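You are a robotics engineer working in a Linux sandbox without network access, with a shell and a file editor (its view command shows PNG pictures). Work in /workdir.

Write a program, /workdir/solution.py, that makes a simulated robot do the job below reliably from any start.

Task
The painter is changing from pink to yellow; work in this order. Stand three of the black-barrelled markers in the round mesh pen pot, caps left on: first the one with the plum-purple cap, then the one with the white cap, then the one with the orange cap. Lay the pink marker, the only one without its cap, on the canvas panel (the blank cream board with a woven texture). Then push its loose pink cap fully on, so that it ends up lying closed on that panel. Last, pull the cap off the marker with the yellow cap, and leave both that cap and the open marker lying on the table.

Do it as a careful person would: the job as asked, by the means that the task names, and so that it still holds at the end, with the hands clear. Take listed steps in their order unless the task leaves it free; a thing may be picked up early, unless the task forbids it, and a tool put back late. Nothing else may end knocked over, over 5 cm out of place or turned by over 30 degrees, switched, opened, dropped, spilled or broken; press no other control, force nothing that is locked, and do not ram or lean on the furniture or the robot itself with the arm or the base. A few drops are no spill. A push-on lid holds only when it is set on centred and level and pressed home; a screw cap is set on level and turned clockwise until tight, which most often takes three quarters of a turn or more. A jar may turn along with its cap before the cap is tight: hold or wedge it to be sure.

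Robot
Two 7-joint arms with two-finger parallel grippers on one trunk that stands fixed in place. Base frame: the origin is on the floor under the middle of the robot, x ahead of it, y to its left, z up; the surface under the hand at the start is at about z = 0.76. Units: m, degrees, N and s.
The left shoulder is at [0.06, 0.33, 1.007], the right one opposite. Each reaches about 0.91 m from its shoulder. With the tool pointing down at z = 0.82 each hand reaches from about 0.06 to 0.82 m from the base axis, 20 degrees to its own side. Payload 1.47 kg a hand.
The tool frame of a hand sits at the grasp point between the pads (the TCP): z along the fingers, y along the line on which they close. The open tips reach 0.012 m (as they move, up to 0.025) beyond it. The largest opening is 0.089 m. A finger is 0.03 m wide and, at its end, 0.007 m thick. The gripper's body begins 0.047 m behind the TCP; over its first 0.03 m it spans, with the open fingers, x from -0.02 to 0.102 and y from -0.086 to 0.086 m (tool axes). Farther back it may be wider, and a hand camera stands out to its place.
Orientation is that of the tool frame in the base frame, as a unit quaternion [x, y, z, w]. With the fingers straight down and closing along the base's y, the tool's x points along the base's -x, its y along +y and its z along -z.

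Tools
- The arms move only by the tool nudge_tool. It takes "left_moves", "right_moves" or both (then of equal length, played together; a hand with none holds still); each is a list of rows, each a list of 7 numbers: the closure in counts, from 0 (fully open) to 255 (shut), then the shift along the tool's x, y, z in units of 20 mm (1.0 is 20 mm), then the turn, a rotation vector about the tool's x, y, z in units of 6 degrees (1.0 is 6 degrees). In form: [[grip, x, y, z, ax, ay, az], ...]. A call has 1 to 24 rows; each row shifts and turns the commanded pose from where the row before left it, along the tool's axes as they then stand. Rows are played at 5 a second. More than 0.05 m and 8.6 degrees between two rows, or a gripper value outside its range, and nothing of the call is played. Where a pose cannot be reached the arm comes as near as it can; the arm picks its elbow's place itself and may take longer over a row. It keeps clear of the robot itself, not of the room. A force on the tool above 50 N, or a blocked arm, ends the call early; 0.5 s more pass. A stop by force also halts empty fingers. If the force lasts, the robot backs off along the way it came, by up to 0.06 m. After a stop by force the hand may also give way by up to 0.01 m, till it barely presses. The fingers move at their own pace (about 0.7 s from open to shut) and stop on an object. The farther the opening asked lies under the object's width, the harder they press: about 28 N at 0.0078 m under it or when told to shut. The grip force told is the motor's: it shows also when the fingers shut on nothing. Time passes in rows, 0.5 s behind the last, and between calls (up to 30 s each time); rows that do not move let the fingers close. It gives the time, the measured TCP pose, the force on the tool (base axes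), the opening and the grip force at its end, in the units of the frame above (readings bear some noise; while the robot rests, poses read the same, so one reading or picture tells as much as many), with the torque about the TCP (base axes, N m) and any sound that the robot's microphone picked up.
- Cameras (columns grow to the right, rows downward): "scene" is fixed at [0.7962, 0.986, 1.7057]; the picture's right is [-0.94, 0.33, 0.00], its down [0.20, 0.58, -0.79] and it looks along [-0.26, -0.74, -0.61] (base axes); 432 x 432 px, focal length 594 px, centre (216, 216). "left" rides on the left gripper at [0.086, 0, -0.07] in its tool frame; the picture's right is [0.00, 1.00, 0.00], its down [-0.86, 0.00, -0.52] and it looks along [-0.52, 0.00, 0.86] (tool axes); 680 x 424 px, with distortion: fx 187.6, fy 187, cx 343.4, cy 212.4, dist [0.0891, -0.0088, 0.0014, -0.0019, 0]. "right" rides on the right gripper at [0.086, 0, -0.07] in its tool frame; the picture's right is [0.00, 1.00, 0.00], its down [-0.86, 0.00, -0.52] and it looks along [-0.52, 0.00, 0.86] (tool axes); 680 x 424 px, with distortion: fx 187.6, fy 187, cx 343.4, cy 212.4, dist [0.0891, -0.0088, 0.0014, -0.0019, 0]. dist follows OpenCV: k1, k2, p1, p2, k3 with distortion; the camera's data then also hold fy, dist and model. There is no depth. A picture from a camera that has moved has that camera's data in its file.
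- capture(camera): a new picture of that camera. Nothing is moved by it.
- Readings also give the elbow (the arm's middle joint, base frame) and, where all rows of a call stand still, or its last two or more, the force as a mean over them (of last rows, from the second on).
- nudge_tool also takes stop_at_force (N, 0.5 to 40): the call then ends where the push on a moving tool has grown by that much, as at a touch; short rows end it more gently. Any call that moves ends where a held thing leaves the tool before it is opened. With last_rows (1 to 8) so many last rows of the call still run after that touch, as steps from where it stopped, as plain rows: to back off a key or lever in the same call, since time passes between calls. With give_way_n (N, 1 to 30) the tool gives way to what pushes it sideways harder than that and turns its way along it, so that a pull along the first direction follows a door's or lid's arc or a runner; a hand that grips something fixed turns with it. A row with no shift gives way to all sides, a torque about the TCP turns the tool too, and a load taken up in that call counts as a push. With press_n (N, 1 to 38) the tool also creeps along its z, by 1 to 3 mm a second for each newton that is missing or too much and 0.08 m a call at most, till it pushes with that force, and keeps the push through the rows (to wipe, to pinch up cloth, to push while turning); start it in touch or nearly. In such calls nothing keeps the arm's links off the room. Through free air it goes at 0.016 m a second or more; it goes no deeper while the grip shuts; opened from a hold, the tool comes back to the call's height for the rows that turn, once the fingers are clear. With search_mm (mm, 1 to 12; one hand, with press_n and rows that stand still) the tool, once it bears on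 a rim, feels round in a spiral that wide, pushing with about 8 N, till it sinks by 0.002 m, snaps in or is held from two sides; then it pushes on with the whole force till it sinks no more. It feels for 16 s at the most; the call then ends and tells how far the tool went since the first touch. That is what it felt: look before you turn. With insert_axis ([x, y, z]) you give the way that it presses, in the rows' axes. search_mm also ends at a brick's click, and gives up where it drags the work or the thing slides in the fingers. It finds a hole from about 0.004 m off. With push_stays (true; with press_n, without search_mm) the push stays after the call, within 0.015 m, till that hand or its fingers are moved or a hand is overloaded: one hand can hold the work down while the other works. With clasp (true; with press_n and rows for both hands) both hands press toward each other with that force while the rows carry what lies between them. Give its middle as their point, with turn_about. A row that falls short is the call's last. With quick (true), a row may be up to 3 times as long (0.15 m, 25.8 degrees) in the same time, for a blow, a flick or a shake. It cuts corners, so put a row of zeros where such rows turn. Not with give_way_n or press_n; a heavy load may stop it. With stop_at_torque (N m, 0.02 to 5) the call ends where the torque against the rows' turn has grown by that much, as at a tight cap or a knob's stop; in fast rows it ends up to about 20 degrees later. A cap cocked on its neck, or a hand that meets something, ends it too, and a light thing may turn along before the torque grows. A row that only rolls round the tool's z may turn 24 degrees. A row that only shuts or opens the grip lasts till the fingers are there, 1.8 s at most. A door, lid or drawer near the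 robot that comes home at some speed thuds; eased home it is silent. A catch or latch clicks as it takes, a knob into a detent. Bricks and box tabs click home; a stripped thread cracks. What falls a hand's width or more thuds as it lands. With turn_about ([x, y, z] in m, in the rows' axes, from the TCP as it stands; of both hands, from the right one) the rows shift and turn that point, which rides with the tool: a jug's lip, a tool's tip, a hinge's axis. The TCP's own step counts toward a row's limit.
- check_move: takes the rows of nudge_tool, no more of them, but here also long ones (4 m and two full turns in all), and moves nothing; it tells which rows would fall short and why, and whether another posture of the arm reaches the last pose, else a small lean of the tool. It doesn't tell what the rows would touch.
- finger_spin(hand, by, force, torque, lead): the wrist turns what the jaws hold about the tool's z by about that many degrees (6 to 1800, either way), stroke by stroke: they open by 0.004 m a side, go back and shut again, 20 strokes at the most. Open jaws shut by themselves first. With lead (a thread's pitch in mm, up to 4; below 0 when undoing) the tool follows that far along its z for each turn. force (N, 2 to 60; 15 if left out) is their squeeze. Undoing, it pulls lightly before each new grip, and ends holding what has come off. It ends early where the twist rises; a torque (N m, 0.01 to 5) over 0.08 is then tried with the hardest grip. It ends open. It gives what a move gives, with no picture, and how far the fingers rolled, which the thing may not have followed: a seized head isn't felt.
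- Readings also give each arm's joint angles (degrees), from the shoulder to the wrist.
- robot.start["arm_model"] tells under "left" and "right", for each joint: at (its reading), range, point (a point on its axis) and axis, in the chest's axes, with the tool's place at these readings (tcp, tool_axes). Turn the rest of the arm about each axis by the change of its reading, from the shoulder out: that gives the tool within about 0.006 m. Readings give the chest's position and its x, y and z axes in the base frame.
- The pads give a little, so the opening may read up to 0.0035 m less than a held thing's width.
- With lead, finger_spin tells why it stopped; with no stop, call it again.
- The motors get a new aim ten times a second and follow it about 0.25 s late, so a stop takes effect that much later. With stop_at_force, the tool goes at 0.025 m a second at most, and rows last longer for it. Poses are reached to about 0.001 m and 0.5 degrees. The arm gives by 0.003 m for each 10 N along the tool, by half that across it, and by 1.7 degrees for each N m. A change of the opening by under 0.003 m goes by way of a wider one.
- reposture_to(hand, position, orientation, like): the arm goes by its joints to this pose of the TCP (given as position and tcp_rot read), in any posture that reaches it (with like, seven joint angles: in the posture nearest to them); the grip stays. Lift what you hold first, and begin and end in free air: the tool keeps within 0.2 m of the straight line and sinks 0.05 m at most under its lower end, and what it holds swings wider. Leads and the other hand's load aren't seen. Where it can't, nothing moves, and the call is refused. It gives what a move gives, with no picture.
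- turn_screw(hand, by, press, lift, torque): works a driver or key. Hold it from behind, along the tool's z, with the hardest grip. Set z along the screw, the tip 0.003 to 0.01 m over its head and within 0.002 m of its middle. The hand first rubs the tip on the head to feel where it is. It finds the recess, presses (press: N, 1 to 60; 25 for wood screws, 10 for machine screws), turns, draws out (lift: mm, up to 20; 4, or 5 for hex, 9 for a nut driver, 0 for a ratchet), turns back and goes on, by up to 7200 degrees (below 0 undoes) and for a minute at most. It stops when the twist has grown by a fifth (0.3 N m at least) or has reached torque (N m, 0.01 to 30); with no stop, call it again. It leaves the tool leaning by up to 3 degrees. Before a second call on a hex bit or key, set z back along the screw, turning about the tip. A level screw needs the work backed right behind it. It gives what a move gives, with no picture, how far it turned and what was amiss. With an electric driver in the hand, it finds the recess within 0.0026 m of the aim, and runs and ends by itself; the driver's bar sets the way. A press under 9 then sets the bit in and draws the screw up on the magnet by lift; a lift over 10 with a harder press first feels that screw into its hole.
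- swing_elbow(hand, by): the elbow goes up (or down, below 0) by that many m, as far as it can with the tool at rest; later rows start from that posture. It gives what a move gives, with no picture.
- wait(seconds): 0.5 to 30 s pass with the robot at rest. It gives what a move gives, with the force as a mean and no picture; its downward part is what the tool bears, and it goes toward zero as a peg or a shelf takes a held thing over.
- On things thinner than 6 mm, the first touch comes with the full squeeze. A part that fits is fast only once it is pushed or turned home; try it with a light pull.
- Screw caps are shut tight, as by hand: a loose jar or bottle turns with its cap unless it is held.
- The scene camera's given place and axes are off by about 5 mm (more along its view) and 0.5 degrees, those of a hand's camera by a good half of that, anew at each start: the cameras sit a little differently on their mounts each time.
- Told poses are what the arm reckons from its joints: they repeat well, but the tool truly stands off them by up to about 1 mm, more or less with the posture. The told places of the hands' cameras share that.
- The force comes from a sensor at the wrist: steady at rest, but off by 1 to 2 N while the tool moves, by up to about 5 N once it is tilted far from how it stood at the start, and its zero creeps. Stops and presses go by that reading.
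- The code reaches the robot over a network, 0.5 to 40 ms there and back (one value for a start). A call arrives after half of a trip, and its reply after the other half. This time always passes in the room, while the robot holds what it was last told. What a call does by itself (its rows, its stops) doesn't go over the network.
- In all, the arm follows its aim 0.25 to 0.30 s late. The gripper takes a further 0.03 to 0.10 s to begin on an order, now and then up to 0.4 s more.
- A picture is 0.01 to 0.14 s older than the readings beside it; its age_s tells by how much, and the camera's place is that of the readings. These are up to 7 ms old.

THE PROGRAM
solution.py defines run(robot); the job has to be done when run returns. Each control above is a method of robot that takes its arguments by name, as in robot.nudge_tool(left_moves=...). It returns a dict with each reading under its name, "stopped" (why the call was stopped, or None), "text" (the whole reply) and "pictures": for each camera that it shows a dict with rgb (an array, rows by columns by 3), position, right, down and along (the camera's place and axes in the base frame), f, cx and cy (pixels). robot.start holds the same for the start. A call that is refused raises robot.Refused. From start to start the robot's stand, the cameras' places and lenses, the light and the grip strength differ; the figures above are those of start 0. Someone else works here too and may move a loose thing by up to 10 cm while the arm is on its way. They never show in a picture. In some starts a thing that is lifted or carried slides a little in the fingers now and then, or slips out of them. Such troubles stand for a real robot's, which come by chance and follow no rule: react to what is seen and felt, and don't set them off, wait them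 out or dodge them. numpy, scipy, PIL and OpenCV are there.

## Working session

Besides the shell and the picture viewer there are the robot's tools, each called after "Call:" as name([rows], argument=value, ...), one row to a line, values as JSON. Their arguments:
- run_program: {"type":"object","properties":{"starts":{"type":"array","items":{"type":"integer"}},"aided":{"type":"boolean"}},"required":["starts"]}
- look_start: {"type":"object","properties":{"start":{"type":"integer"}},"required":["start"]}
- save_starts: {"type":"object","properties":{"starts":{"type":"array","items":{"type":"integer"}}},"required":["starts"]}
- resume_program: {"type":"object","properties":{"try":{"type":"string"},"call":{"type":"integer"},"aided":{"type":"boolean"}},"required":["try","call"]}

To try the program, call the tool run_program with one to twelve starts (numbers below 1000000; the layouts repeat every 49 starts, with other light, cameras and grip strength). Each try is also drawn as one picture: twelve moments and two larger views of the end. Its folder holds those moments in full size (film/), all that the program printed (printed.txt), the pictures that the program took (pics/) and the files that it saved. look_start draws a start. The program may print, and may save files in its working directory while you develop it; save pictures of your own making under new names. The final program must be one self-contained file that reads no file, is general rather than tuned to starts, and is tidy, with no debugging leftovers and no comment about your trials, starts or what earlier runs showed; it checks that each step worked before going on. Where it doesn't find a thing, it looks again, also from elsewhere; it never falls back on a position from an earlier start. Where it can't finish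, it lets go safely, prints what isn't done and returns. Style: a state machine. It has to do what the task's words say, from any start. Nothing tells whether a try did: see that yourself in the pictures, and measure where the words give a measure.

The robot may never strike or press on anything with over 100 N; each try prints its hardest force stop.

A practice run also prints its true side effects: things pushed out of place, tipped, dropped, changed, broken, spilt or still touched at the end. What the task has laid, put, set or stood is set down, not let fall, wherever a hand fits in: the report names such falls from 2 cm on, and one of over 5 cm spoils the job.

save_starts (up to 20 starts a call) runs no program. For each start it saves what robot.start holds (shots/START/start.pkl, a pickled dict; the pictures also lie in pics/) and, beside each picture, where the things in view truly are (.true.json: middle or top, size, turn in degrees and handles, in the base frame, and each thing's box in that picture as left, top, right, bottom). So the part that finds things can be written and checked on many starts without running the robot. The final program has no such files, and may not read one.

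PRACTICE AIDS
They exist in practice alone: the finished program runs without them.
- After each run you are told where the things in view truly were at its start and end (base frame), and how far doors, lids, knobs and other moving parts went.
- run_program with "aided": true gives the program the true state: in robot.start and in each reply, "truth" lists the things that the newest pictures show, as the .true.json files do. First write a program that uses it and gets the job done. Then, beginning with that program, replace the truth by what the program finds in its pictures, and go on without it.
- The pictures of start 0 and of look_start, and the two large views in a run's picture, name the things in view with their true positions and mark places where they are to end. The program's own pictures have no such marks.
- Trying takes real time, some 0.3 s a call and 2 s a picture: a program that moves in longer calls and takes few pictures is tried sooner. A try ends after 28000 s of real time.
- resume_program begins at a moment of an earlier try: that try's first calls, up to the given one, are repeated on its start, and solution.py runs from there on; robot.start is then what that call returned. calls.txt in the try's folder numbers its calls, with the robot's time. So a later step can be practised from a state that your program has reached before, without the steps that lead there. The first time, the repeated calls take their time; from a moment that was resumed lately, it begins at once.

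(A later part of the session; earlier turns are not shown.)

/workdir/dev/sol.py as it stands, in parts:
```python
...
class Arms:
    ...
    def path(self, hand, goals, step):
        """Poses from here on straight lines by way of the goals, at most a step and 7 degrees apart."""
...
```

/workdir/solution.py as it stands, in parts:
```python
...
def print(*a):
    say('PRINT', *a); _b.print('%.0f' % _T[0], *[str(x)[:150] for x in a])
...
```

```bash
cd /workdir && cat src/e_hands.py
```

```text
# ------------------------------------------------------- looking and handling

class Worker:
    """Looks for things, picks them up and puts them down."""

    def __init__(self, robot):
        self.robot, self.arms, self.table = robot, Arms(robot), Table()
        self.planner = Planner(self.arms, self.table)
        self.mounts = {hand: np.zeros(6) for hand in HANDS}
        self.holds = {}
        self.loose = [PLUM, WHITE, ORANGE, YELLOW, OPEN_PINK, PINK_CAP]
        self.spoilt = set()
        self.mouth_known = False
        self.surveys = 0

    # Getting about.

    def park(self, hand):
        now = self.arms.pose(hand)
        place = np.array([0.36, 0.44 * SIDES[hand], self.table.cruise + 0.07])
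        if np.linalg.norm(now.position - place) > 0.02:
            yaw = bearing(place - self.arms.shoulders[hand]) + np.clip(self.arms.twist(hand, now), 30, 330)
            goal = Pose(place, yaw, now.lean if hand in self.holds else 0.0)
            self.arms.move(hand, now.no_lower_than(self.table.cruise), goal, step=self.pace(hand))

    def pace(self, hand):
        return 0.025 if hand in self.holds else 0.045

    def travel(self, hand, goal, alone=True):
        """Goes to the goal over everything on the table, with the other arm out of the way."""
        if alone:
            self.park(other_hand(hand))
        now, cruise = self.arms.pose(hand), self.table.cruise
        near = flat_distance(now.position, goal.position) < 0.05 and abs(wrap(now.yaw - goal.yaw)) < 20
        via = [] if near else [now.no_lower_than(cruise), goal.no_lower_than(cruise)]
        self.arms.move(hand, *via, goal, step=self.pace(hand))

    # Looking.

    def look(self, hand):
        picture = self.robot.capture(camera=hand)["pictures"][hand]
        return View(picture, self.mounts[hand], self.arms.opening(hand)).balance(self.table.height)

    def look_from(self, hand, pose):
        if hand not in self.holds:
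            self.arms.aim_fingers(hand, FULL_OPENING)
        self.travel(hand, pose)
        return self.look(hand)

    def look_down_on(self, point, **how):
        """A picture from above a point, by the hand that holds a marker if there is one."""
        hands = [hand for hand, hold in self.holds.items() if hold.rod.kind.form != "cap"]
        viewpoint = self.planner.viewpoint(point, hands or [hand for hand in HANDS if hand not in self.holds], **how)
        if viewpoint is None:
            raise Setback("no hand can get a view of the place")
        return self.look_from(*viewpoint)

    def look_around(self, hand, place, leaning):
        """Pictures in four directions from one place, and two more with the hand leaning."""
        turns = [(30, 0, 0), (120, 0, 0), (210, 0, 0), (300, 0, 0)] + [(270, 30, -0.02), (90, 30, 0.03)] * leaning
        poses = [Pose(place + rise * UP, bearing(place - self.arms.shoulders[hand]) + SIDES[hand] * twist, lean)
                 for twist, lean, rise in turns]
        if not leaning and abs(self.arms.twist(hand, self.arms.pose(hand)) - self.arms.twist(hand, poses[0])) > 135:
            poses.reverse()
        return [self.look_from(hand, pose) for pose in poses]

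    def survey_places(self):
        """Where the hands look around from; each survey is made from elsewhere."""
        x, y = SURVEY_PLACES[self.surveys % len(SURVEY_PLACES)]
        self.surveys += 1
        return {hand: np.array([x, SIDES[hand] * y, self.table.cruise]) for hand in HANDS}

    def calibrate_cameras(self):
        """Surveys the table, and learns its height and how the hand cameras sit on their mounts."""
        table, places = self.table, self.survey_places()
        views = {hand: self.look_around(hand, places[hand], leaning=True) for hand in HANDS}
        table.views = views["left"] + views["right"]

        def solve(doubt):
            fits = [calibrate(views[hand], places[hand], table.height, doubt) for hand in HANDS]
            if None in fits:
                raise Setback("the pictures show too little to calibrate the cameras")
            self.mounts = {hand: mount for hand, (mount, _) in zip(HANDS, fits)}
            return float(np.mean([height for _, height in fits]))

        table.height = solve(0.01)
        table.read_fixtures([View(self.robot.start["pictures"][hand], self.mounts[hand]) for hand in HANDS])
        table.height = self.touch_table("right")
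        solve(1e-5)
        table.read_rods(self.loose)

    def touch_table(self, hand):
        """The table's height, felt with the finger tips."""
        grasp = Grasp(hand, 0.0, 0)
        spot = self.free_spot(PINK_CAP, self.arms.pose(hand).position, self.arms.pose(hand).yaw,
                              lambda spot: self.planner.reaching(spot, [grasp], 1.0))
        level = Pose(at_height(spot.centre, self.table.height + FINGER_TIP), spot.heading)
        self.arms.aim_fingers(hand, 0.01)
        self.travel(hand, level.shifted(0.012 * UP))
        touched = self.arms.feel(hand, level.shifted(-0.012 * UP), 2)
        height = self.arms.pose(hand).position[2] - FINGER_TIP
        self.arms.shift(hand, 0.03 * UP)
        if not touched or abs(height - self.table.height) > 0.008:
            raise Setback("the table is not at the height at which it was seen")
        return height

    def survey(self):
        """Looks the whole table over anew."""
        places = self.survey_places()
        self.table.views = [view for hand in HANDS for view in self.look_around(hand, places[hand], leaning=False)]
        self.table.read_fixtures()
        self.table.read_rods(self.loose)
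        self.mouth_known = False

    def known(self, kind):
        if kind not in self.table.rods:
            raise Setback(f"the {kind} is not in sight")
        return self.table.rods[kind]

    def sight(self, view, kind):
        """Finds a rod anew near where it was last seen; None if the picture does not show it."""
        old = self.known(kind)
        rod = self.table.find([view], Grid.around(old.centre, 0.19, 0.001), kind, old)
        if rod is None:
            return None
        if kind.form == "cap":
            rod = replace(rod, axis=rod.axis * math.copysign(1, rod.axis @ old.axis))
            self.mouth_known &= rod.matches(old, 0.015, 20)
        self.table.forget(old)
        self.table.note_markers([view], Grid.around(rod.centre, 0.17, 0.001))
        self.table.rods[kind] = rod
        return rod

    def look_for(self, kind):
        """Finds a rod from above where it was last seen, if need be from two directions."""
        for turn in (None, self.known(kind).heading + 90):
            rod = self.sight(self.look_down_on(self.known(kind).centre, yaw=turn), kind)
            if rod is not None:
                return rod
        raise Setback(f"the {kind} is no longer where it was")

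    def find_mouth(self, kind):
        """Looks at both ends of a loose cap, and points its axis at the darker, open one."""
        cap, brightness = self.known(kind), []
        for end in (1, -1):
            view = self.look_down_on(cap.at(end * 0.11), yaw=bearing(-end * cap.axis), height=0.13, lean=0)
            seen = self.sight(view, kind) or self.look_for(kind)
            if not seen.matches(cap, 0.015, 20):
                return
            brightness.append(end_brightness(view, seen, end))
        self.table.rods[kind] = replace(seen, axis=seen.axis if brightness[0] < brightness[1] else -seen.axis)
        self.mouth_known = True

    def look_at_panel(self):
        """Finds the panel again, following it if it has been moved.  Gives the last picture."""
        table = self.table
        for _ in range(4):
            view = self.look_down_on(table.panel)
            centre, heading, score = find_panel([view], Grid.around(table.panel, 0.24, 0.002), table.height)
            if score < 0.4:
                break
            still = flat_distance(centre, table.panel) < 0.012
            table.panel, table.panel_heading = centre, heading
            if still and score > 0.55:
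                return view
        raise Setback("the panel is no longer where it was")

    def sight_pot(self, views):
        """Finds the pot again; tells whether it is still about where it was."""
        centre, strength = find_pot(views, Grid.around(self.table.pot, 0.17, 0.001), self.table.height)
        if strength < 0.3:
            raise Setback("the pot is no longer where it was")
        still = flat_distance(centre, self.table.pot) < 0.008
        self.table.pot = centre
        return still

    def stand_in_pot(self, kinds):
        """Those of the markers that two pictures from above show standing in the pot."""
        views = [self.look_down_on(self.table.pot + [0, aside, 0], height=0.3) for aside in (0.02, -0.02)]
        self.sight_pot(views)
        return [kind for kind in kinds if fit_standing(views, kind, self.table.pot).score > 0.3]

    def check_hold(self, hand, view):
        """Makes sure that the hand still holds its rod, and notes whether a marker has moved in the fingers."""
        hold, pose = self.holds[hand], self.arms.pose(hand)
        if self.arms.opening(hand) < 0.008:
            raise Setback(f"the {hold.rod.kind} has slipped out of the fingers")
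        if hold.rod.kind.form != "cap":
            rod = fit_held(view, hold.rod_at(pose), hold.station, pose.axes[:, 1])
            if rod.score > 0.8:
                self.holds[hand] = Hold.of(hold.grasp, rod, pose)

    # Picking up.

    def hover(self, kind, wishes, anyhow):
        """Hovers over a rod until a look from there bears out a grasp: a wished one, else anyhow any."""
        for _ in range(12):
            if kind == PINK_CAP and not self.mouth_known:
                self.find_mouth(kind)
                continue
            rod = self.known(kind)
            choices = [[grasp for grasp in grasps if (kind, grasp) not in self.spoilt]
                       for grasps in (wishes, all_grasps(kind) * anyhow)]
            grasp = self.planner.best_grasp(rod, choices[0]) or self.planner.best_grasp(rod, choices[1])
            crowded = grasp is None
            if crowded:
                grasp = self.planner.best_grasp(rod, rolling_grasps(kind) * anyhow, least_room=-math.inf)
            if grasp is None:
                raise Setback(f"no hand can get at the {kind}")
            self.arms.aim_fingers(grasp.hand, 0.065)
            self.travel(grasp.hand, grasp.pose(rod).shifted(HOVER * UP))
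            view = self.look(grasp.hand)
            seen = self.sight(view, kind)
            if seen is None:
                self.look_for(kind)
            elif seen.matches(rod, 0.012, 8):
                if crowded:
                    self.roll_aside(seen, grasp)
                elif self.planner.best_grasp(seen, [grasp], least_room=0.003):
                    return grasp, seen, view
        raise Setback(f"no grasp on the {kind} was borne out")

    def roll_aside(self, rod, grasp):
        """Rolls a rod away from its nearest neighbour under the shut finger tips."""
        left, right = self.table.room_beside(rod, *rod.kind.span)
        away = np.cross(UP, rod.axis) * (1 if left > right else -1)
        top = grasp.pose(rod, 0.0001).shifted(rod.kind.radius * UP - 0.0035 * away)
        self.arms.aim_fingers(grasp.hand, 0.0)
        self.arms.move(grasp.hand, top.shifted(0.007 * UP), step=0.007)
        if self.arms.feel(grasp.hand, top.shifted(-0.003 * UP), 1.5, step=0.001):
            self.arms.shift(grasp.hand, 0.015 * away - 0.0005 * UP, step=0.002)
            self.table.forget(rod)
            self.table.rods[rod.kind] = replace(rod, centre=rod.centre + 0.0075 * away)
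        self.arms.shift(grasp.hand, 0.015 * UP, step=0.004)

    def close_on(self, rod, grasp, view):
        """Lowers the fingers around a lying rod and shuts them.  Over paper they stay high, lest they pinch it."""
        hand, side = grasp.hand, np.cross(UP, rod.axis)
        beside, seen = strip(view, rod, grasp.station + np.arange(-0.018, 0.0181, 0.002),
                             np.r_[-0.022:-0.01:0.002, 0.011:0.023:0.002], -rod.kind.radius)
        tip_height = self.table.height + 0.0013
        if self.table.on_panel(rod.at(grasp.station)):
            tip_height += PANEL_THICKNESS
        elif (seen & ~bare_table(beside)).mean() > 0.08:
            rod, tip_height = replace(rod, centre=rod.centre + 0.001 * UP), self.table.height + 0.0038
        rooms = self.planner.finger_rooms(rod, grasp)
        widths = rooms if rooms.min() < 0.007 else self.table.room_beside(rod, *rod.kind.span).clip(0, 0.016)
        bias = np.clip((widths[0] - widths[1]) / 4, -0.001, 0.001)
        radius = grasp.radius(rod.kind)
        pose = grasp.pose(rod, rod.centre[2] - tip_height).shifted(bias * side)
        self.arms.aim_fingers(hand, 2 * (radius + np.clip(rooms.min() / 2, 0.002, 0.004) + abs(bias)))
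        self.arms.move(hand, pose.shifted(0.017 * UP), step=0.006)
        self.arms.feel(hand, pose, 2.5, step=0.002)
        self.spoilt.add((rod.kind, grasp))
        if tip_height + self.arms.pose(hand).position[2] - pose.position[2] > rod.centre[2] - 0.0015:
            raise Setback(f"the fingers did not get down beside the {rod.kind}")
        if not -0.0015 < self.arms.set_fingers(hand, 0.0) - 2 * radius < 0.002:
            self.spoilt.discard((rod.kind, grasp))
            raise Setback(f"the fingers did not close on the {rod.kind}")
        self.spoilt = {(kind, spoilt) for kind, spoilt in self.spoilt if kind != rod.kind}
        self.holds[hand] = Hold.of(grasp, rod, self.arms.pose(hand))
        self.table.forget(rod)
        return bias * side

    def pick_up(self, kind, wishes):
        """Lifts a rod with one of the wished grasps, first laying it where one can be made.  Gives the hand."""
        for _ in range(3):
            grasp, rod, view = self.hover(kind, wishes, anyhow=True)
            away = self.close_on(rod, grasp, view)
            low = self.arms.pose(grasp.hand)
            self.arms.move(grasp.hand, low.shifted(2 * away + 0.002 * UP), low.shifted(2 * away + 0.015 * UP), step=0.004)
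            if grasp in wishes:
                return grasp.hand
            self.put_down(grasp.hand, self.free_spot(kind, rod.centre, rod.heading, lambda spot: (
                self.planner.reaching(spot, [grasp], 0.8) and self.planner.reaching(spot, wishes, 1.5))))
        raise Setback(f"the {kind} could not be taken as needed")

    # Putting down.

    def free_spot(self, kind, near, heading, suits, extra=0.0):
        spot = next(filter(suits, self.table.bare_spots(kind, near, heading, extra)), None)
        if spot is None:
            raise Setback(f"there is no free place for the {kind}")
        return spot

    def put_down(self, hand, spot):
        self.travel(hand, self.holds[hand].pose_for(spot).shifted(HOVER * UP))
        self.check_hold(hand, self.look(hand))
        self.arms.move(hand, self.holds[hand].pose_for(spot).shifted(0.007 * UP), step=0.012)
        self.set_down_here(hand)

    def set_down_here(self, hand):
        """Lowers the held rod until it lies, lets go of it and lifts the hand off."""
        rod = self.holds[hand].rod_at(self.arms.pose(hand))
        spot = self.table.lying(rod.kind, rod.centre, rod.heading)
        low = self.holds[hand].pose_for(spot)
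        self.arms.feel(hand, low.shifted(-0.005 * UP), 1.5, step=0.001)
        if self.arms.pose(hand).position[2] > low.position[2] + 0.004:
            self.arms.feel(hand, low, 5)
        self.table.rods[rod.kind] = spot
        self.release(hand)

    def release(self, hand):
        """Opens the fingers only a little, so that nothing rolls away, and draws them back."""
        self.holds.pop(hand, None)
        self.arms.set_fingers(hand, max(self.arms.opening(hand), 0.012) + 0.005)
        self.arms.wait()
        self.arms.shift(hand, 0.025 * UP, step=0.006)

    def let_go(self):
        """Sets down whatever the hands still hold, and frees them."""
        self.arms.wait()
        for hand in sorted(HANDS, key=lambda hand: (self.arms.pose(hand).position[2] > self.table.height + 0.06,
                                                    hand in self.holds)):
            pose, hold = self.arms.pose(hand), self.holds.get(hand)
            if hold is None or self.arms.opening(hand) < 0.008:
                self.release(hand)
                continue
            rod = hold.rod_at(pose)
            if rod.at(np.array(rod.kind.span))[:, 2].max() < self.table.height + 0.04:
                self.set_down_here(hand)
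                continue
            if rod.axis[2] > 0.4:
                high = pose.no_lower_than(self.table.cruise + 0.1)
                inward = 0.08 * unit(self.arms.shoulders[hand] - high.position) * [1, 1, 0]
                self.arms.move(hand, high, Pose(high.position + inward, high.yaw, hold.grasp.lean), step=0.02)
            self.put_down(hand, self.free_spot(rod.kind, pose.position, rod.heading,
                                               lambda spot: self.planner.reaching(spot, [hold.grasp], 1.0)))
```

```bash
cd /workdir && cat src/f_job.py dev/hook.py dev/mk.py dev/data.py
```

```text
# ---------------------------------------------------------- the state machine

class State(Enum):
    PREPARE = "survey the table"
    POT_PLUM = "stand the plum marker in the pot"
    POT_WHITE = "stand the white marker in the pot"
    POT_ORANGE = "stand the orange marker in the pot"
    LAY_PINK = "lay the pink marker on the panel"
    CAP_PINK = "push the pink cap on"
    LEAVE_PINK = "leave the pink marker closed on the panel"
    FETCH_YELLOW = "bring the yellow marker within reach of both hands"
    UNCAP_YELLOW = "pull the yellow cap off"
    LEAVE_YELLOW = "leave the yellow marker and its cap on the table"
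    INSPECT = "check that everything still holds"
    DONE = "done"


POTTED = {State.POT_PLUM: PLUM, State.POT_WHITE: WHITE, State.POT_ORANGE: ORANGE}
# Where the markers' feet go in the pot: towards the side that they lean to, and across it.
FEET = [(-0.008, 0.0), (-0.012, 0.014), (-0.012, -0.014), (-0.022, 0.0), (0.002, 0.0)]
MOST_TRIES = 6


class Job(Worker):
    """Each state does one step and checks it.  After a setback the hands let go, look again and retry it."""

    def __init__(self, robot):
        super().__init__(robot)
        self.finished = set()
        self.released_in_pot = set()
        self.actions = {
            State.PREPARE: self.prepare, State.LAY_PINK: self.lay_pink, State.CAP_PINK: self.cap_pink,
            State.LEAVE_PINK: self.leave_pink, State.FETCH_YELLOW: self.fetch_yellow,
            State.UNCAP_YELLOW: self.uncap_yellow, State.LEAVE_YELLOW: self.leave_yellow, State.INSPECT: self.inspect,
            **{state: partial(self.pot_marker, kind) for state, kind in POTTED.items()}}

    def run(self):
        state, tries, upset = State.PREPARE, Counter(), False
        while state is not State.DONE and tries[state] < MOST_TRIES:
            tries[state] += 1
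            try:
                if upset:
                    self.recover(state)
                upset = False
                redo = self.actions[state]()
            except (Setback, self.robot.Refused) as trouble:
                print(f"Setback ({state.value}): {trouble}")
                upset = True
                continue
            self.finished = (self.finished | {state}) - ({state, redo} if redo else set())
            state = next(state for state in State if state not in self.finished)
        self.clear_hands()
        undone = [state.value for state in State if state not in self.finished and state is not State.DONE]
        print(f"Not done: {'; '.join(undone)}." if undone else "The job is done.")

    def recover(self, state):
        self.let_go()
        if state is not State.PREPARE:
            self.survey()

    def clear_hands(self):
        steps = [self.let_go] * (2 * bool(self.holds)) + [partial(self.park, hand) for hand in HANDS]
        for step in steps:
            try:
                step()
            except (Setback, self.robot.Refused) as trouble:
                print(f"Setback (clear the hands): {trouble}")

    def became(self, old, new):
        """Notes which rods lie loose on the table from now on."""
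        self.loose = [kind for kind in self.loose if kind not in old + new] + new

    # The states.  Each returns None when its step is done, or an earlier state that has to be done again.

    def prepare(self):
        self.calibrate_cameras()
        rods = [self.known(kind) for kind in self.loose]
        self.table.bystanders = [other for other in self.table.markers if not any(map(other.overlaps, rods))]

    def pot_marker(self, kind):
        if kind in self.table.rods:
            yaw, hands = self.planner.potting_yaw()
            hand = self.pick_up(kind, [Grasp(hand, POTTING_STATION, POTTING_GRASP_LEAN) for hand in hands])
            self.released_in_pot.discard(kind)
            self.lower_into_pot(hand, yaw)
            self.released_in_pot.add(kind)
            if not self.stand_in_pot([kind]):
                raise Setback(f"the {kind} is not seen in the pot")
        elif not self.stand_in_pot([kind]) and kind not in self.released_in_pot:
            raise Setback(f"the {kind} is not in sight")
        self.became([kind], [])

    def lower_into_pot(self, hand, yaw):
        kind, count = self.holds[hand].rod.kind, len(self.released_in_pot)
        axis = direction(yaw) * math.sin(math.radians(POTTING_TILT)) + UP * math.cos(math.radians(POTTING_TILT))

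        def standing(along, across):
            foot = self.table.pot + along * direction(yaw) + across * direction(yaw + 90) + POT_FLOOR * UP
            return self.holds[hand].pose_for(Rod(kind, foot - TAIL * axis, axis), lying=False)

        start, over = self.arms.pose(hand).no_lower_than(self.table.cruise), standing(0, 0).shifted(0.14 * axis)
        middle = replace(start, position=at_height((start.position + over.position) / 2, over.position[2]))
        self.arms.move(hand, start, middle, step=self.pace(hand))
        for foot in FEET[count:] + FEET[:count]:
            for _ in range(4):
                self.arms.move(hand, standing(*foot).shifted(0.14 * axis), step=self.pace(hand))
                view = self.look(hand)
                self.check_hold(hand, view)
                if self.sight_pot([view]):
                    break
            home = standing(*foot)
            self.arms.move(hand, home.shifted(0.135 * axis), step=0.01)
            if not self.arms.feel(hand, home.shifted(0.008 * axis), 2.5, step=0.005):
                self.arms.feel(hand, home.shifted(-0.012 * axis), 1.5)
            if self.arms.opening(hand) < 0.008:
                raise Setback(f"the {kind} has slipped out of the fingers")
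            if (self.arms.pose(hand).position - home.position) @ axis < 0.015:
                del self.holds[hand]
                self.arms.set_fingers(hand, 0.021)
                self.arms.shift(hand, -0.06 * home.axes[:, 2] + 0.01 * UP, step=0.01)
                return
            self.arms.move(hand, home.shifted(0.14 * axis), step=0.015)
        raise Setback(f"the {kind} found no way down into the pot")

    def lay_pink(self):
        self.lay_on_panel(OPEN_PINK, self.planner.holder_at)
        if not self.lies_on_panel(OPEN_PINK):
            raise Setback("the pink marker does not lie on the panel")

    def lay_on_panel(self, kind, suits):
        def spot_for(grasps):
            for spot in filter(suits, self.table.panel_spots(kind)):
                if self.planner.reaching(spot, grasps):
                    return spot
            raise Setback("the hands have no room over the panel")

        grasps = [grasp for grasp in all_grasps(kind) if abs(grasp.lean) < 25]
        hand = self.pick_up(kind, self.planner.reaching(spot_for(grasps), grasps))
        self.look_at_panel()
        self.put_down(hand, spot_for([self.holds[hand].grasp]))

    def lies_on_panel(self, kind):
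        rod = self.sight(self.look_at_panel(), kind) or self.look_for(kind)
        return self.table.on_panel(rod.centre, 0.02) and all(self.table.on_panel(rod.at(end), -0.02) for end in kind.span)

    def hold_barrel(self, kind, hand):
        """Takes a marker where it lies and raises its front a little, with its tail left on the ground."""
        grasp, rod, view = self.hover(kind, [holder_grasp(hand)], anyhow=False)
        self.close_on(rod, grasp, view)
        rod = self.holds[hand].rod_at(self.arms.pose(hand))
        axis = unit(rod.axis + 0.035 * UP)
        self.arms.move(hand, self.holds[hand].pose_for(Rod(kind, rod.at(TAIL) - TAIL * axis, axis)), step=0.001)
        return self.holds[hand].rod_at(self.arms.pose(hand))

    def cap_pink(self):
        marker = self.known(OPEN_PINK)
        holder = self.planner.holder_at(marker)
        if holder is None or not self.table.on_panel(marker.centre, 0.02):
            return State.LAY_PINK
        helper = self.pick_up(PINK_CAP, [Grasp(other_hand(holder), -0.003, -15)])
        marker = self.hold_barrel(OPEN_PINK, holder)
        home = self.holds[helper].pose_for(Rod(PINK_CAP, marker.at(MOUTH + CAP_LENGTH / 2), -marker.axis))
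        ready = home.shifted(0.044 * marker.axis)
        self.travel(helper, ready.shifted(0.012 * UP), alone=False)
        self.arms.move(helper, ready, step=0.004)
        self.arms.heard = ""
        for force, beyond in ((10, 0.009), (20, 0.018)):
            self.arms.feel(helper, home.shifted(-beyond * marker.axis), force, step=0.002)
            if "snap" in self.arms.heard:
                break
        else:
            self.arms.move(helper, ready, step=0.004)
            raise Setback("the pink cap did not snap on")
        self.became([OPEN_PINK, PINK_CAP], [PINK])
        self.holds[holder].rod.kind = PINK
        del self.holds[helper]

    def leave_pink(self):
        if self.holds:
            self.let_go()
        if not self.lies_on_panel(PINK):
            self.lay_on_panel(PINK, lambda spot: True)
            if not self.lies_on_panel(PINK):
                raise Setback("the pink marker does not lie on the panel")

    def fetch_yellow(self):
        rod, grasps = self.known(YELLOW), [grasp for grasp in all_grasps(YELLOW) if abs(grasp.lean) < 35]
        spot = self.free_spot(YELLOW, rod.centre, rod.heading, lambda spot: self.planner.holder_at(spot, 0.9), PULL)
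        self.put_down(self.pick_up(YELLOW, self.planner.reaching(spot, grasps)), spot)

    def uncap_yellow(self):
        holder = self.planner.holder_at(self.known(YELLOW))
        if holder is None:
            return State.FETCH_YELLOW
        helper, marker = other_hand(holder), self.hold_barrel(YELLOW, holder)
        grasp = helper_grasp(helper)
        pose = Hold.of(grasp, self.table.lying(YELLOW, marker.centre, marker.heading), grasp.pose(
            self.table.lying(YELLOW, marker.centre, marker.heading), 0.007)).pose_for(marker)
        self.arms.aim_fingers(helper, 0.026)
        self.travel(helper, pose.shifted(0.02 * UP), alone=False)
        self.arms.feel(helper, pose, 3, step=0.002)
        if not 0.0128 < self.arms.set_fingers(helper, 0.0) < 0.0165 or self.arms.opening(holder) < 0.008:
            raise Setback("the fingers did not close on the yellow cap")
        cap = Rod(YELLOW_CAP, marker.at(MOUTH + CAP_LENGTH / 2), -marker.axis)
        hold = Hold.of(replace(grasp, flipped=False), cap, self.arms.pose(helper))
        self.arms.heard = ""
        try:
            self.arms.shift(helper, (PULL + 0.004) * marker.axis, step=0.004)
        finally:
            if "pop" in self.arms.heard:
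                self.became([YELLOW], [OPEN_YELLOW, YELLOW_CAP])
                self.holds[holder].rod.kind, self.holds[helper] = OPEN_YELLOW, hold
                self.finished.add(State.UNCAP_YELLOW)
        if YELLOW in self.loose:
            raise Setback("the yellow cap did not come off")

    def leave_yellow(self):
        if self.holds:
            self.let_go()
        for kind in (OPEN_YELLOW, YELLOW_CAP):
            self.look_for(kind)

    def inspect(self):
        if not self.lies_on_panel(PINK):
            return State.LEAVE_PINK
        standing = self.stand_in_pot(list(POTTED.values()))
        for state, kind in POTTED.items():
            if kind not in standing:
                rod = self.table.find([self.look_down_on(self.table.pot)], Grid.around(self.table.pot, 0.25, 0.001), kind)
                if rod is not None and flat_distance(rod.centre, self.table.pot) > POT_RADIUS:
                    self.table.rods[kind] = rod
                    self.became([], [kind])
                    return state


def run(robot):
    Job(robot).run()


# ---- development hook
import time as _time, pickle as _pickle, functools as _ft, builtins as _b
_LOG = open('log.txt', 'w'); _T = [0.0]; _TRUTH = {}; _VIEWS = []
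def say(*a):
    _LOG.write('%6.1f ' % _T[0] + ' '.join(str(x) for x in a) + '\n'); _LOG.flush()
def print(*a):
    say('PRINT', *a); _b.print('%.0f' % _T[0], *[str(x)[:150] for x in a])
def _f(x):
    if isinstance(x, Rod):
        s = '<%s %s h%.1f e%.1f s%.2f' % (x.kind, np.round(x.centre * 1e3, 1).tolist(), x.heading, math.degrees(math.asin(np.clip(x.axis[2], -1, 1))), x.score)
        n = ('%s marker cap' if x.kind.form == 'cap' else '%s paint marker') % x.kind.paint
        if n in _TRUTH:
            d = (x.centre - _TRUTH[n]['centre']) * 1e3; a = direction(x.heading)
            s += ' err(%.1f %.1f %.1f) tilt%s' % (d @ a, d @ np.cross(UP, a), d[2], _TRUTH[n].get('tilt'))
        return s + '>'
    if isinstance(x, Pose): return '[%s y%.0f l%.0f]' % (np.round(x.position * 1e3, 1).tolist(), x.yaw, x.lean)
    if isinstance(x, Grasp): return 'G(%s %.0f %d%s)' % (x.hand, x.station * 1e3, x.lean, ' flip' * x.flipped)
    if isinstance(x, View): return 'view'
    if isinstance(x, np.ndarray): return str(np.round(x, 4).tolist()) if x.size < 8 else 'array%s' % (x.shape,)
    if isinstance(x, (list, tuple)): return '(%s)' % ', '.join(_f(y) for y in x) if len(x) < 5 else '(%d items)' % len(x)
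    if isinstance(x, float): return '%.4f' % x
    if callable(x) or isinstance(x, Grid): return '.'
    return str(x)
def _trace(owner, names, enter=False, args=True):
    for name in names.split():
        fn = owner[name] if isinstance(owner, dict) else getattr(owner, name)
        def w(*a, _fn=fn, _n=name, **k):
            shown = [_f(x) for x in (a if isinstance(owner, dict) else a[1:])] if args else []
            if enter: say('>', _n, *shown)
            r = _fn(*a, **k)
            if not enter: say('  ', _n, *[s for s in shown if s not in ('.', 'view', '(view)')], '->', _f(r))
            return r
        if isinstance(owner, dict): owner[name] = w
        else: setattr(owner, name, w)
_trace(Job, 'prepare pot_marker lower_into_pot lay_pink cap_pink leave_pink fetch_yellow uncap_yellow leave_yellow inspect recover', True)
_trace(Worker, 'roll_aside close_on put_down set_down_here let_go survey look_for find_mouth', True)
_trace(Worker, 'touch_table'); _trace(Table, 'find', args=False); _trace(Planner, 'finger_rooms' * 0 + 'potting_yaw')
_trace(globals(), 'find_pot find_panel fit_standing fit_held end_brightness calibrate', args=False)
_trace(Arms, 'set_fingers')
_feel = Arms.feel
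def _feel2(s, hand, goal, force, step=0.0015):
    r = _feel(s, hand, goal, force, step); say('   feel', hand, force, r, _f(s.pose(hand)), 'left', np.round((goal.position - s.pose(hand).position) * 1e3, 1).tolist(), s.reading[hand + '_ft_force']); return r
Arms.feel = _feel2
_close = Worker.close_on
def _close2(s, rod, grasp, view):
    say('   rooms', _f(s.planner.finger_rooms(rod, grasp)), _f(s.table.room_beside(rod, *rod.kind.span))); return _close(s, rod, grasp, view)
Worker.close_on = _close2
class _Spy:
    def __init__(s, r): s._r = r; s.start = r.start; s.Refused = r.Refused; s.n = 0; s.last = r.start
    def __getattr__(s, n):
        def f(**k):
            s.n += 1
            r = getattr(s._r, n)(**k)
            if n == 'capture':
                t = r.get('truth') or []; t = t['things'] if isinstance(t, dict) else t
                _TRUTH.clear(); _TRUTH.update({x['name']: x for x in t if 'centre' in x})
                h = k['camera']; say('   pic', s.n, h)
                _VIEWS.append(dict(n=s.n, hand=h, pic={a: b for a, b in r['pictures'][h].items() if a != 'rgb'}, truth=dict(_TRUTH), mount=_JOB[0].mounts.get(h), reading={a: b for a, b in s.last.items() if a.startswith(('left', 'right'))}))
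                _pickle.dump(_VIEWS, open('views.pkl', 'wb'))
            elif n != 'check_move':
                _T[0] = r['time_s']; s.last = r
                for l in r['text'].split('\n'):
                    if not l.startswith(('left_', 'right_', 'chest', 'time_s')) and 'joints allow' not in l and 'as much as was asked' not in l: say('      >>', s.n, l[:200])
            return r
        return f
_JOB = []
def run(robot):
    job = Job(_Spy(robot)); _JOB.append(job); job.run()
import glob,sys
src=''.join(open(f).read() for f in sorted(glob.glob('/workdir/src/[a-z]_*.py')))
open('/workdir/dev/sol.py','w').write(src)
open('/workdir/solution.py','w').write(src+('' if 'final' in sys.argv else open('/workdir/dev/hook.py').read()))
import sys,os,pickle,time; sys.path.insert(0,'/workdir/dev')
from sol import *
np.set_printoptions(suppress=True,linewidth=200,precision=2)
U=direction
def load(run,force=False):
    L=pickle.load(open(f'/workdir/runs/{run}/log.pkl','rb'))
    f=f'/tmp/cal_{run}.pkl'
    if force or not os.path.exists(f):
        M={h:calibrate([View(l[2]['pictures'][h],np.zeros(6)) for l in L if l[0]=='survey' and l[1]==h],c,.76,1e-5)[0] for h,c in (('left',(.58,.15)),('right',(.58,-.15)))}
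        pickle.dump(M,open(f,'wb'))
        if force: print({h:(m[:3]*1e3,np.degrees(m[3:])) for h,m in M.items()})
    M=pickle.load(open(f,'rb'))
    return L[0][3],[(l[0],l[1],View(l[2]['pictures'][l[1]],M[l[1]],l[3][l[1]+'_opening']).balance(.76)) for l in L[1:]]
TR={'plum':([-.076,.0625,.007],67.3),'white':([-.062,.049,.008],69.3),'orange':([.028,-.194,.007],57.4),'yellow':([.023,-.144,.007],56.5),'pink':([-.014,-.089,.006],70),'cap':([-.042,-.039,.008],-3)}
KIND={n:Kind(n,'capped') for n in TR}; KIND['pink']=Kind('pink','open'); KIND['cap']=Kind('pink','cap')
def rel(r,T,n):
    c,hd=TR[n]; d=r.centre-T-c
    return '(%.1f %.1f %.1f s%.2f)'%(d@U(hd)*1e3,d@U(hd+90)*1e3,wrap(r.heading-hd),r.score)
```

```bash
cd /workdir && python3 dev/mk.py && cd /tmp && python3 -c "
import sys; sys.path.insert(0,'/workdir/dev')
import sol; print('ok')
import importlib.util
s=importlib.util.spec_from_file_location('s','/workdir/solution.py'); m=importlib.util.module_from_spec(s); s.loader.exec_module(m); print('ok2')
"; cat /workdir/dev/t8.py; cat /workdir/dev/e6.py | head -60; ls /workdir/runs /workdir/runs/007_start1; ls /workdir/shots | head -3; ls /workdir/shots/1
```

```text
ok
ok2
from data import *
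G=Grid.between((.22,-.55),(.92,.6),.001)
out=[]
for run in ('007_start1','007_start2','007_start21','007_start25'):
    T,V=load(run); S=[v for n,h,v in V if n=='survey']
    for n in TR:
        t=time.time(); R=sorted((examine(S,r) for r in find_rods(S,G,.767,KIND[n],.1)[:6]),key=lambda r:-r.score); R=best_distinct(R,Rod.overlaps)
        print(' ',n,[rel(r,T,n) for r in R[:2]],'%.1fs'%(time.time()-t))
    t=time.time(); R=best_distinct([examine(S,r) for r in find_rods(S,G,.767,Kind(None,'capped'),.3)],Rod.overlaps); print(len(R),time.time()-t)
    im,seen=top_view(S,G,.767); im=(im[...,::-1].clip(0,1)*255).astype(np.uint8).copy()
    px=lambda p: tuple(int(x) for x in ((p[:2]-G.corner)/G.step)[::-1])
    t=time.time(); tall=find_tall_things(S,Grid.between((.22,-.55),(.95,.6),.01),.76); print(len(tall),time.time()-t)
    for p in tall: cv2.circle(im,px(p),2,(255,int((p[2]-.82)*2550),0),-1)
    for r in R:
        if r.score>.3: cv2.arrowedLine(im,px(r.at(TAIL)),px(r.at(CAP_END)),(0,255,0),1,tipLength=.08); cv2.putText(im,'%d'%(r.score*10),px(r.at(TAIL)),0,.4,(0,255,255))
    out.append(cv2.resize(im[::-1,::-1],None,fx=.66,fy=.66,interpolation=cv2.INTER_AREA))
cv2.imwrite('/tmp/m.png',np.vstack([np.hstack(out[:2]),np.hstack(out[2:])]))

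U = direction
LOG = []
def say(*a):
    LOG.append(' '.join(str(x) for x in a)); open('log.txt', 'w').write('\n'.join(LOG))
def truth(A, cam, *names):
    r = A.robot.capture(camera=cam)
    t = r['truth']; t = t['things'] if isinstance(t, dict) else t
    for x in t:
        if any(n in x['name'] for n in names): say('    T', x['name'], x['centre'], x.get('yaw'), x.get('tilt'), [c[2] for c in x.get('corners', [])])
    return {x['name']: x for x in t}
def show(A, h, tag=''):
    r = A.reading; p = A.pose(h)
    say(tag, h, r['time_s'], r[h + '_position'], '%.1f %.1f' % (p.yaw, p.lean), 'F', r[h + '_ft_force'], 'T', r[h + '_ft_torque'], 'op', r[h + '_opening'], [k + ':' + str(v) for k, v in r.items() if 'sound' in k or 'hear' in k])

def run(robot):
    A = Arms(robot)
    t = robot.start['truth']; t = t['things'] if isinstance(t, dict) else t
    T = np.array([x for x in t if x['name'] == 'painting table'][0]['top'])
    try: {(67, 10): pinch, (72, 10): plum}.get((round(T[0] * 100), round(T[1] * 100)), capping)(A, robot, T)
    except Setback as e: print(e, A.reading['text'])
def down(A, h, c, head, station, yaw, lean, rad, w, clear, force=2):
    c = np.array(c); p = placing(pad_point(lean, c[2] - .76 - clear), c + station * U(head), yaw, lean)
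    A.aim_fingers(h, w)
    if A.pose(h).position[2] > .85: A.move(h, p.no_lower_than(.93), p.shifted(.016 * UP))
    s = A.feel(h, p, force); show(A, h, 'down %s %.4f' % (s, p.position[2]))
    return p
def shut(A, h, c, head):
    A.set_fingers(h, 0); show(A, h, 'shut')
    q = A.pose(h)
    hc = q.axes.T @ (c - q.position); hc[1] = 0
    return hc, q.axes.T @ U(head)
def pinch(A, robot, T):
    A.move('right', Pose(np.array([.36, -.36, 1.02]), 60))
    for lean, w, clear in ((-15, .028, .004), (-15, .028, .003), (-15, .028, .0025), (-15, .028, .002), (-15, .028, -1), (-15, .028, .0015), (-15, .028, .001)):
        say('clear', clear)
        p = down(A, 'left', T + [-.042, -.039, .008], -5, -.004, -5, lean, .007, w, max(clear, -.002))
        if clear < 0: A.move('left', A.pose('left').shifted(.0025 * UP))
        p = A.pose('left'); shut(A, 'left', T, 0)
        A.move('left', p.shifted(.02 * UP)); truth(A, 'left', 'pink marker', 'backing', 'flower')
        A.feel('left', p, 2); A.set_fingers('left', w); A.move('left', p.shifted(.012 * UP))
def plum(A, robot, T):
    A.move('right', Pose(np.array([.36, -.36, 1.02]), 60))
    c = T + [-.076, .0625, .007]
    for force in (2, 4, 8):
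        p = down(A, 'left', c, 67.3, -.05, 67.3, 0, .006, .016, .003, force); truth(A, 'left', 'plum p', 'white p', 'backing', 'flower')
    shut(A, 'left', c, 67.3); A.move('left', p.shifted(.03 * UP));  truth(A, 'left', 'plum p', 'white p', 'backing', 'flower')
def capping(A, robot, T):
    A.move('right', Pose(np.array([.36, -.36, 1.02]), 60))
    c = T + [-.042, -.039, .008]
    down(A, 'left', c, -5, -.004, -5, -15, .007, .022, .0035); hc = shut(A, 'left', c, -5)
    A.move('left', A.pose('left').no_lower_than(.93)); t = truth(A, 'left', 'pink', 'backing')
    A.move('left', Pose(np.array([.42, .42, .93]), 270, -15))
    c = T + [-.014, -.089, .0062]
    down(A, 'right', c, 70, -.02, 70, -15, .006, .022, .0015); hm = shut(A, 'right', c, 70)
    A.move('right', A.pose('right').no_lower_than(.93))
    P = T + [-.29, .1, .010]
    pm = placing(hm[0], P, 90, -15)
    A.move('right', pm.no_lower_than(.93), pm.shifted(.004 * UP)); truth(A, 'right', 'pink')
    home = P + .004 * UP + (MOUTH + CAP_LENGTH / 2) * U(90)
/workdir/runs:
003_start0
004_start21
005_start4
006_start0
006_start1
006_start2
006_start21
006_start25
006_start3
007_start1
007_start2
007_start21
007_start25
008_start2
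009_start2
010_start2
010_start3
010_start4

/workdir/runs/007_start1:
calls.txt
film
film.png
log.pkl
pics
printed.txt
settle.txt
solution.py
0
1
10
pics
start.pkl
```

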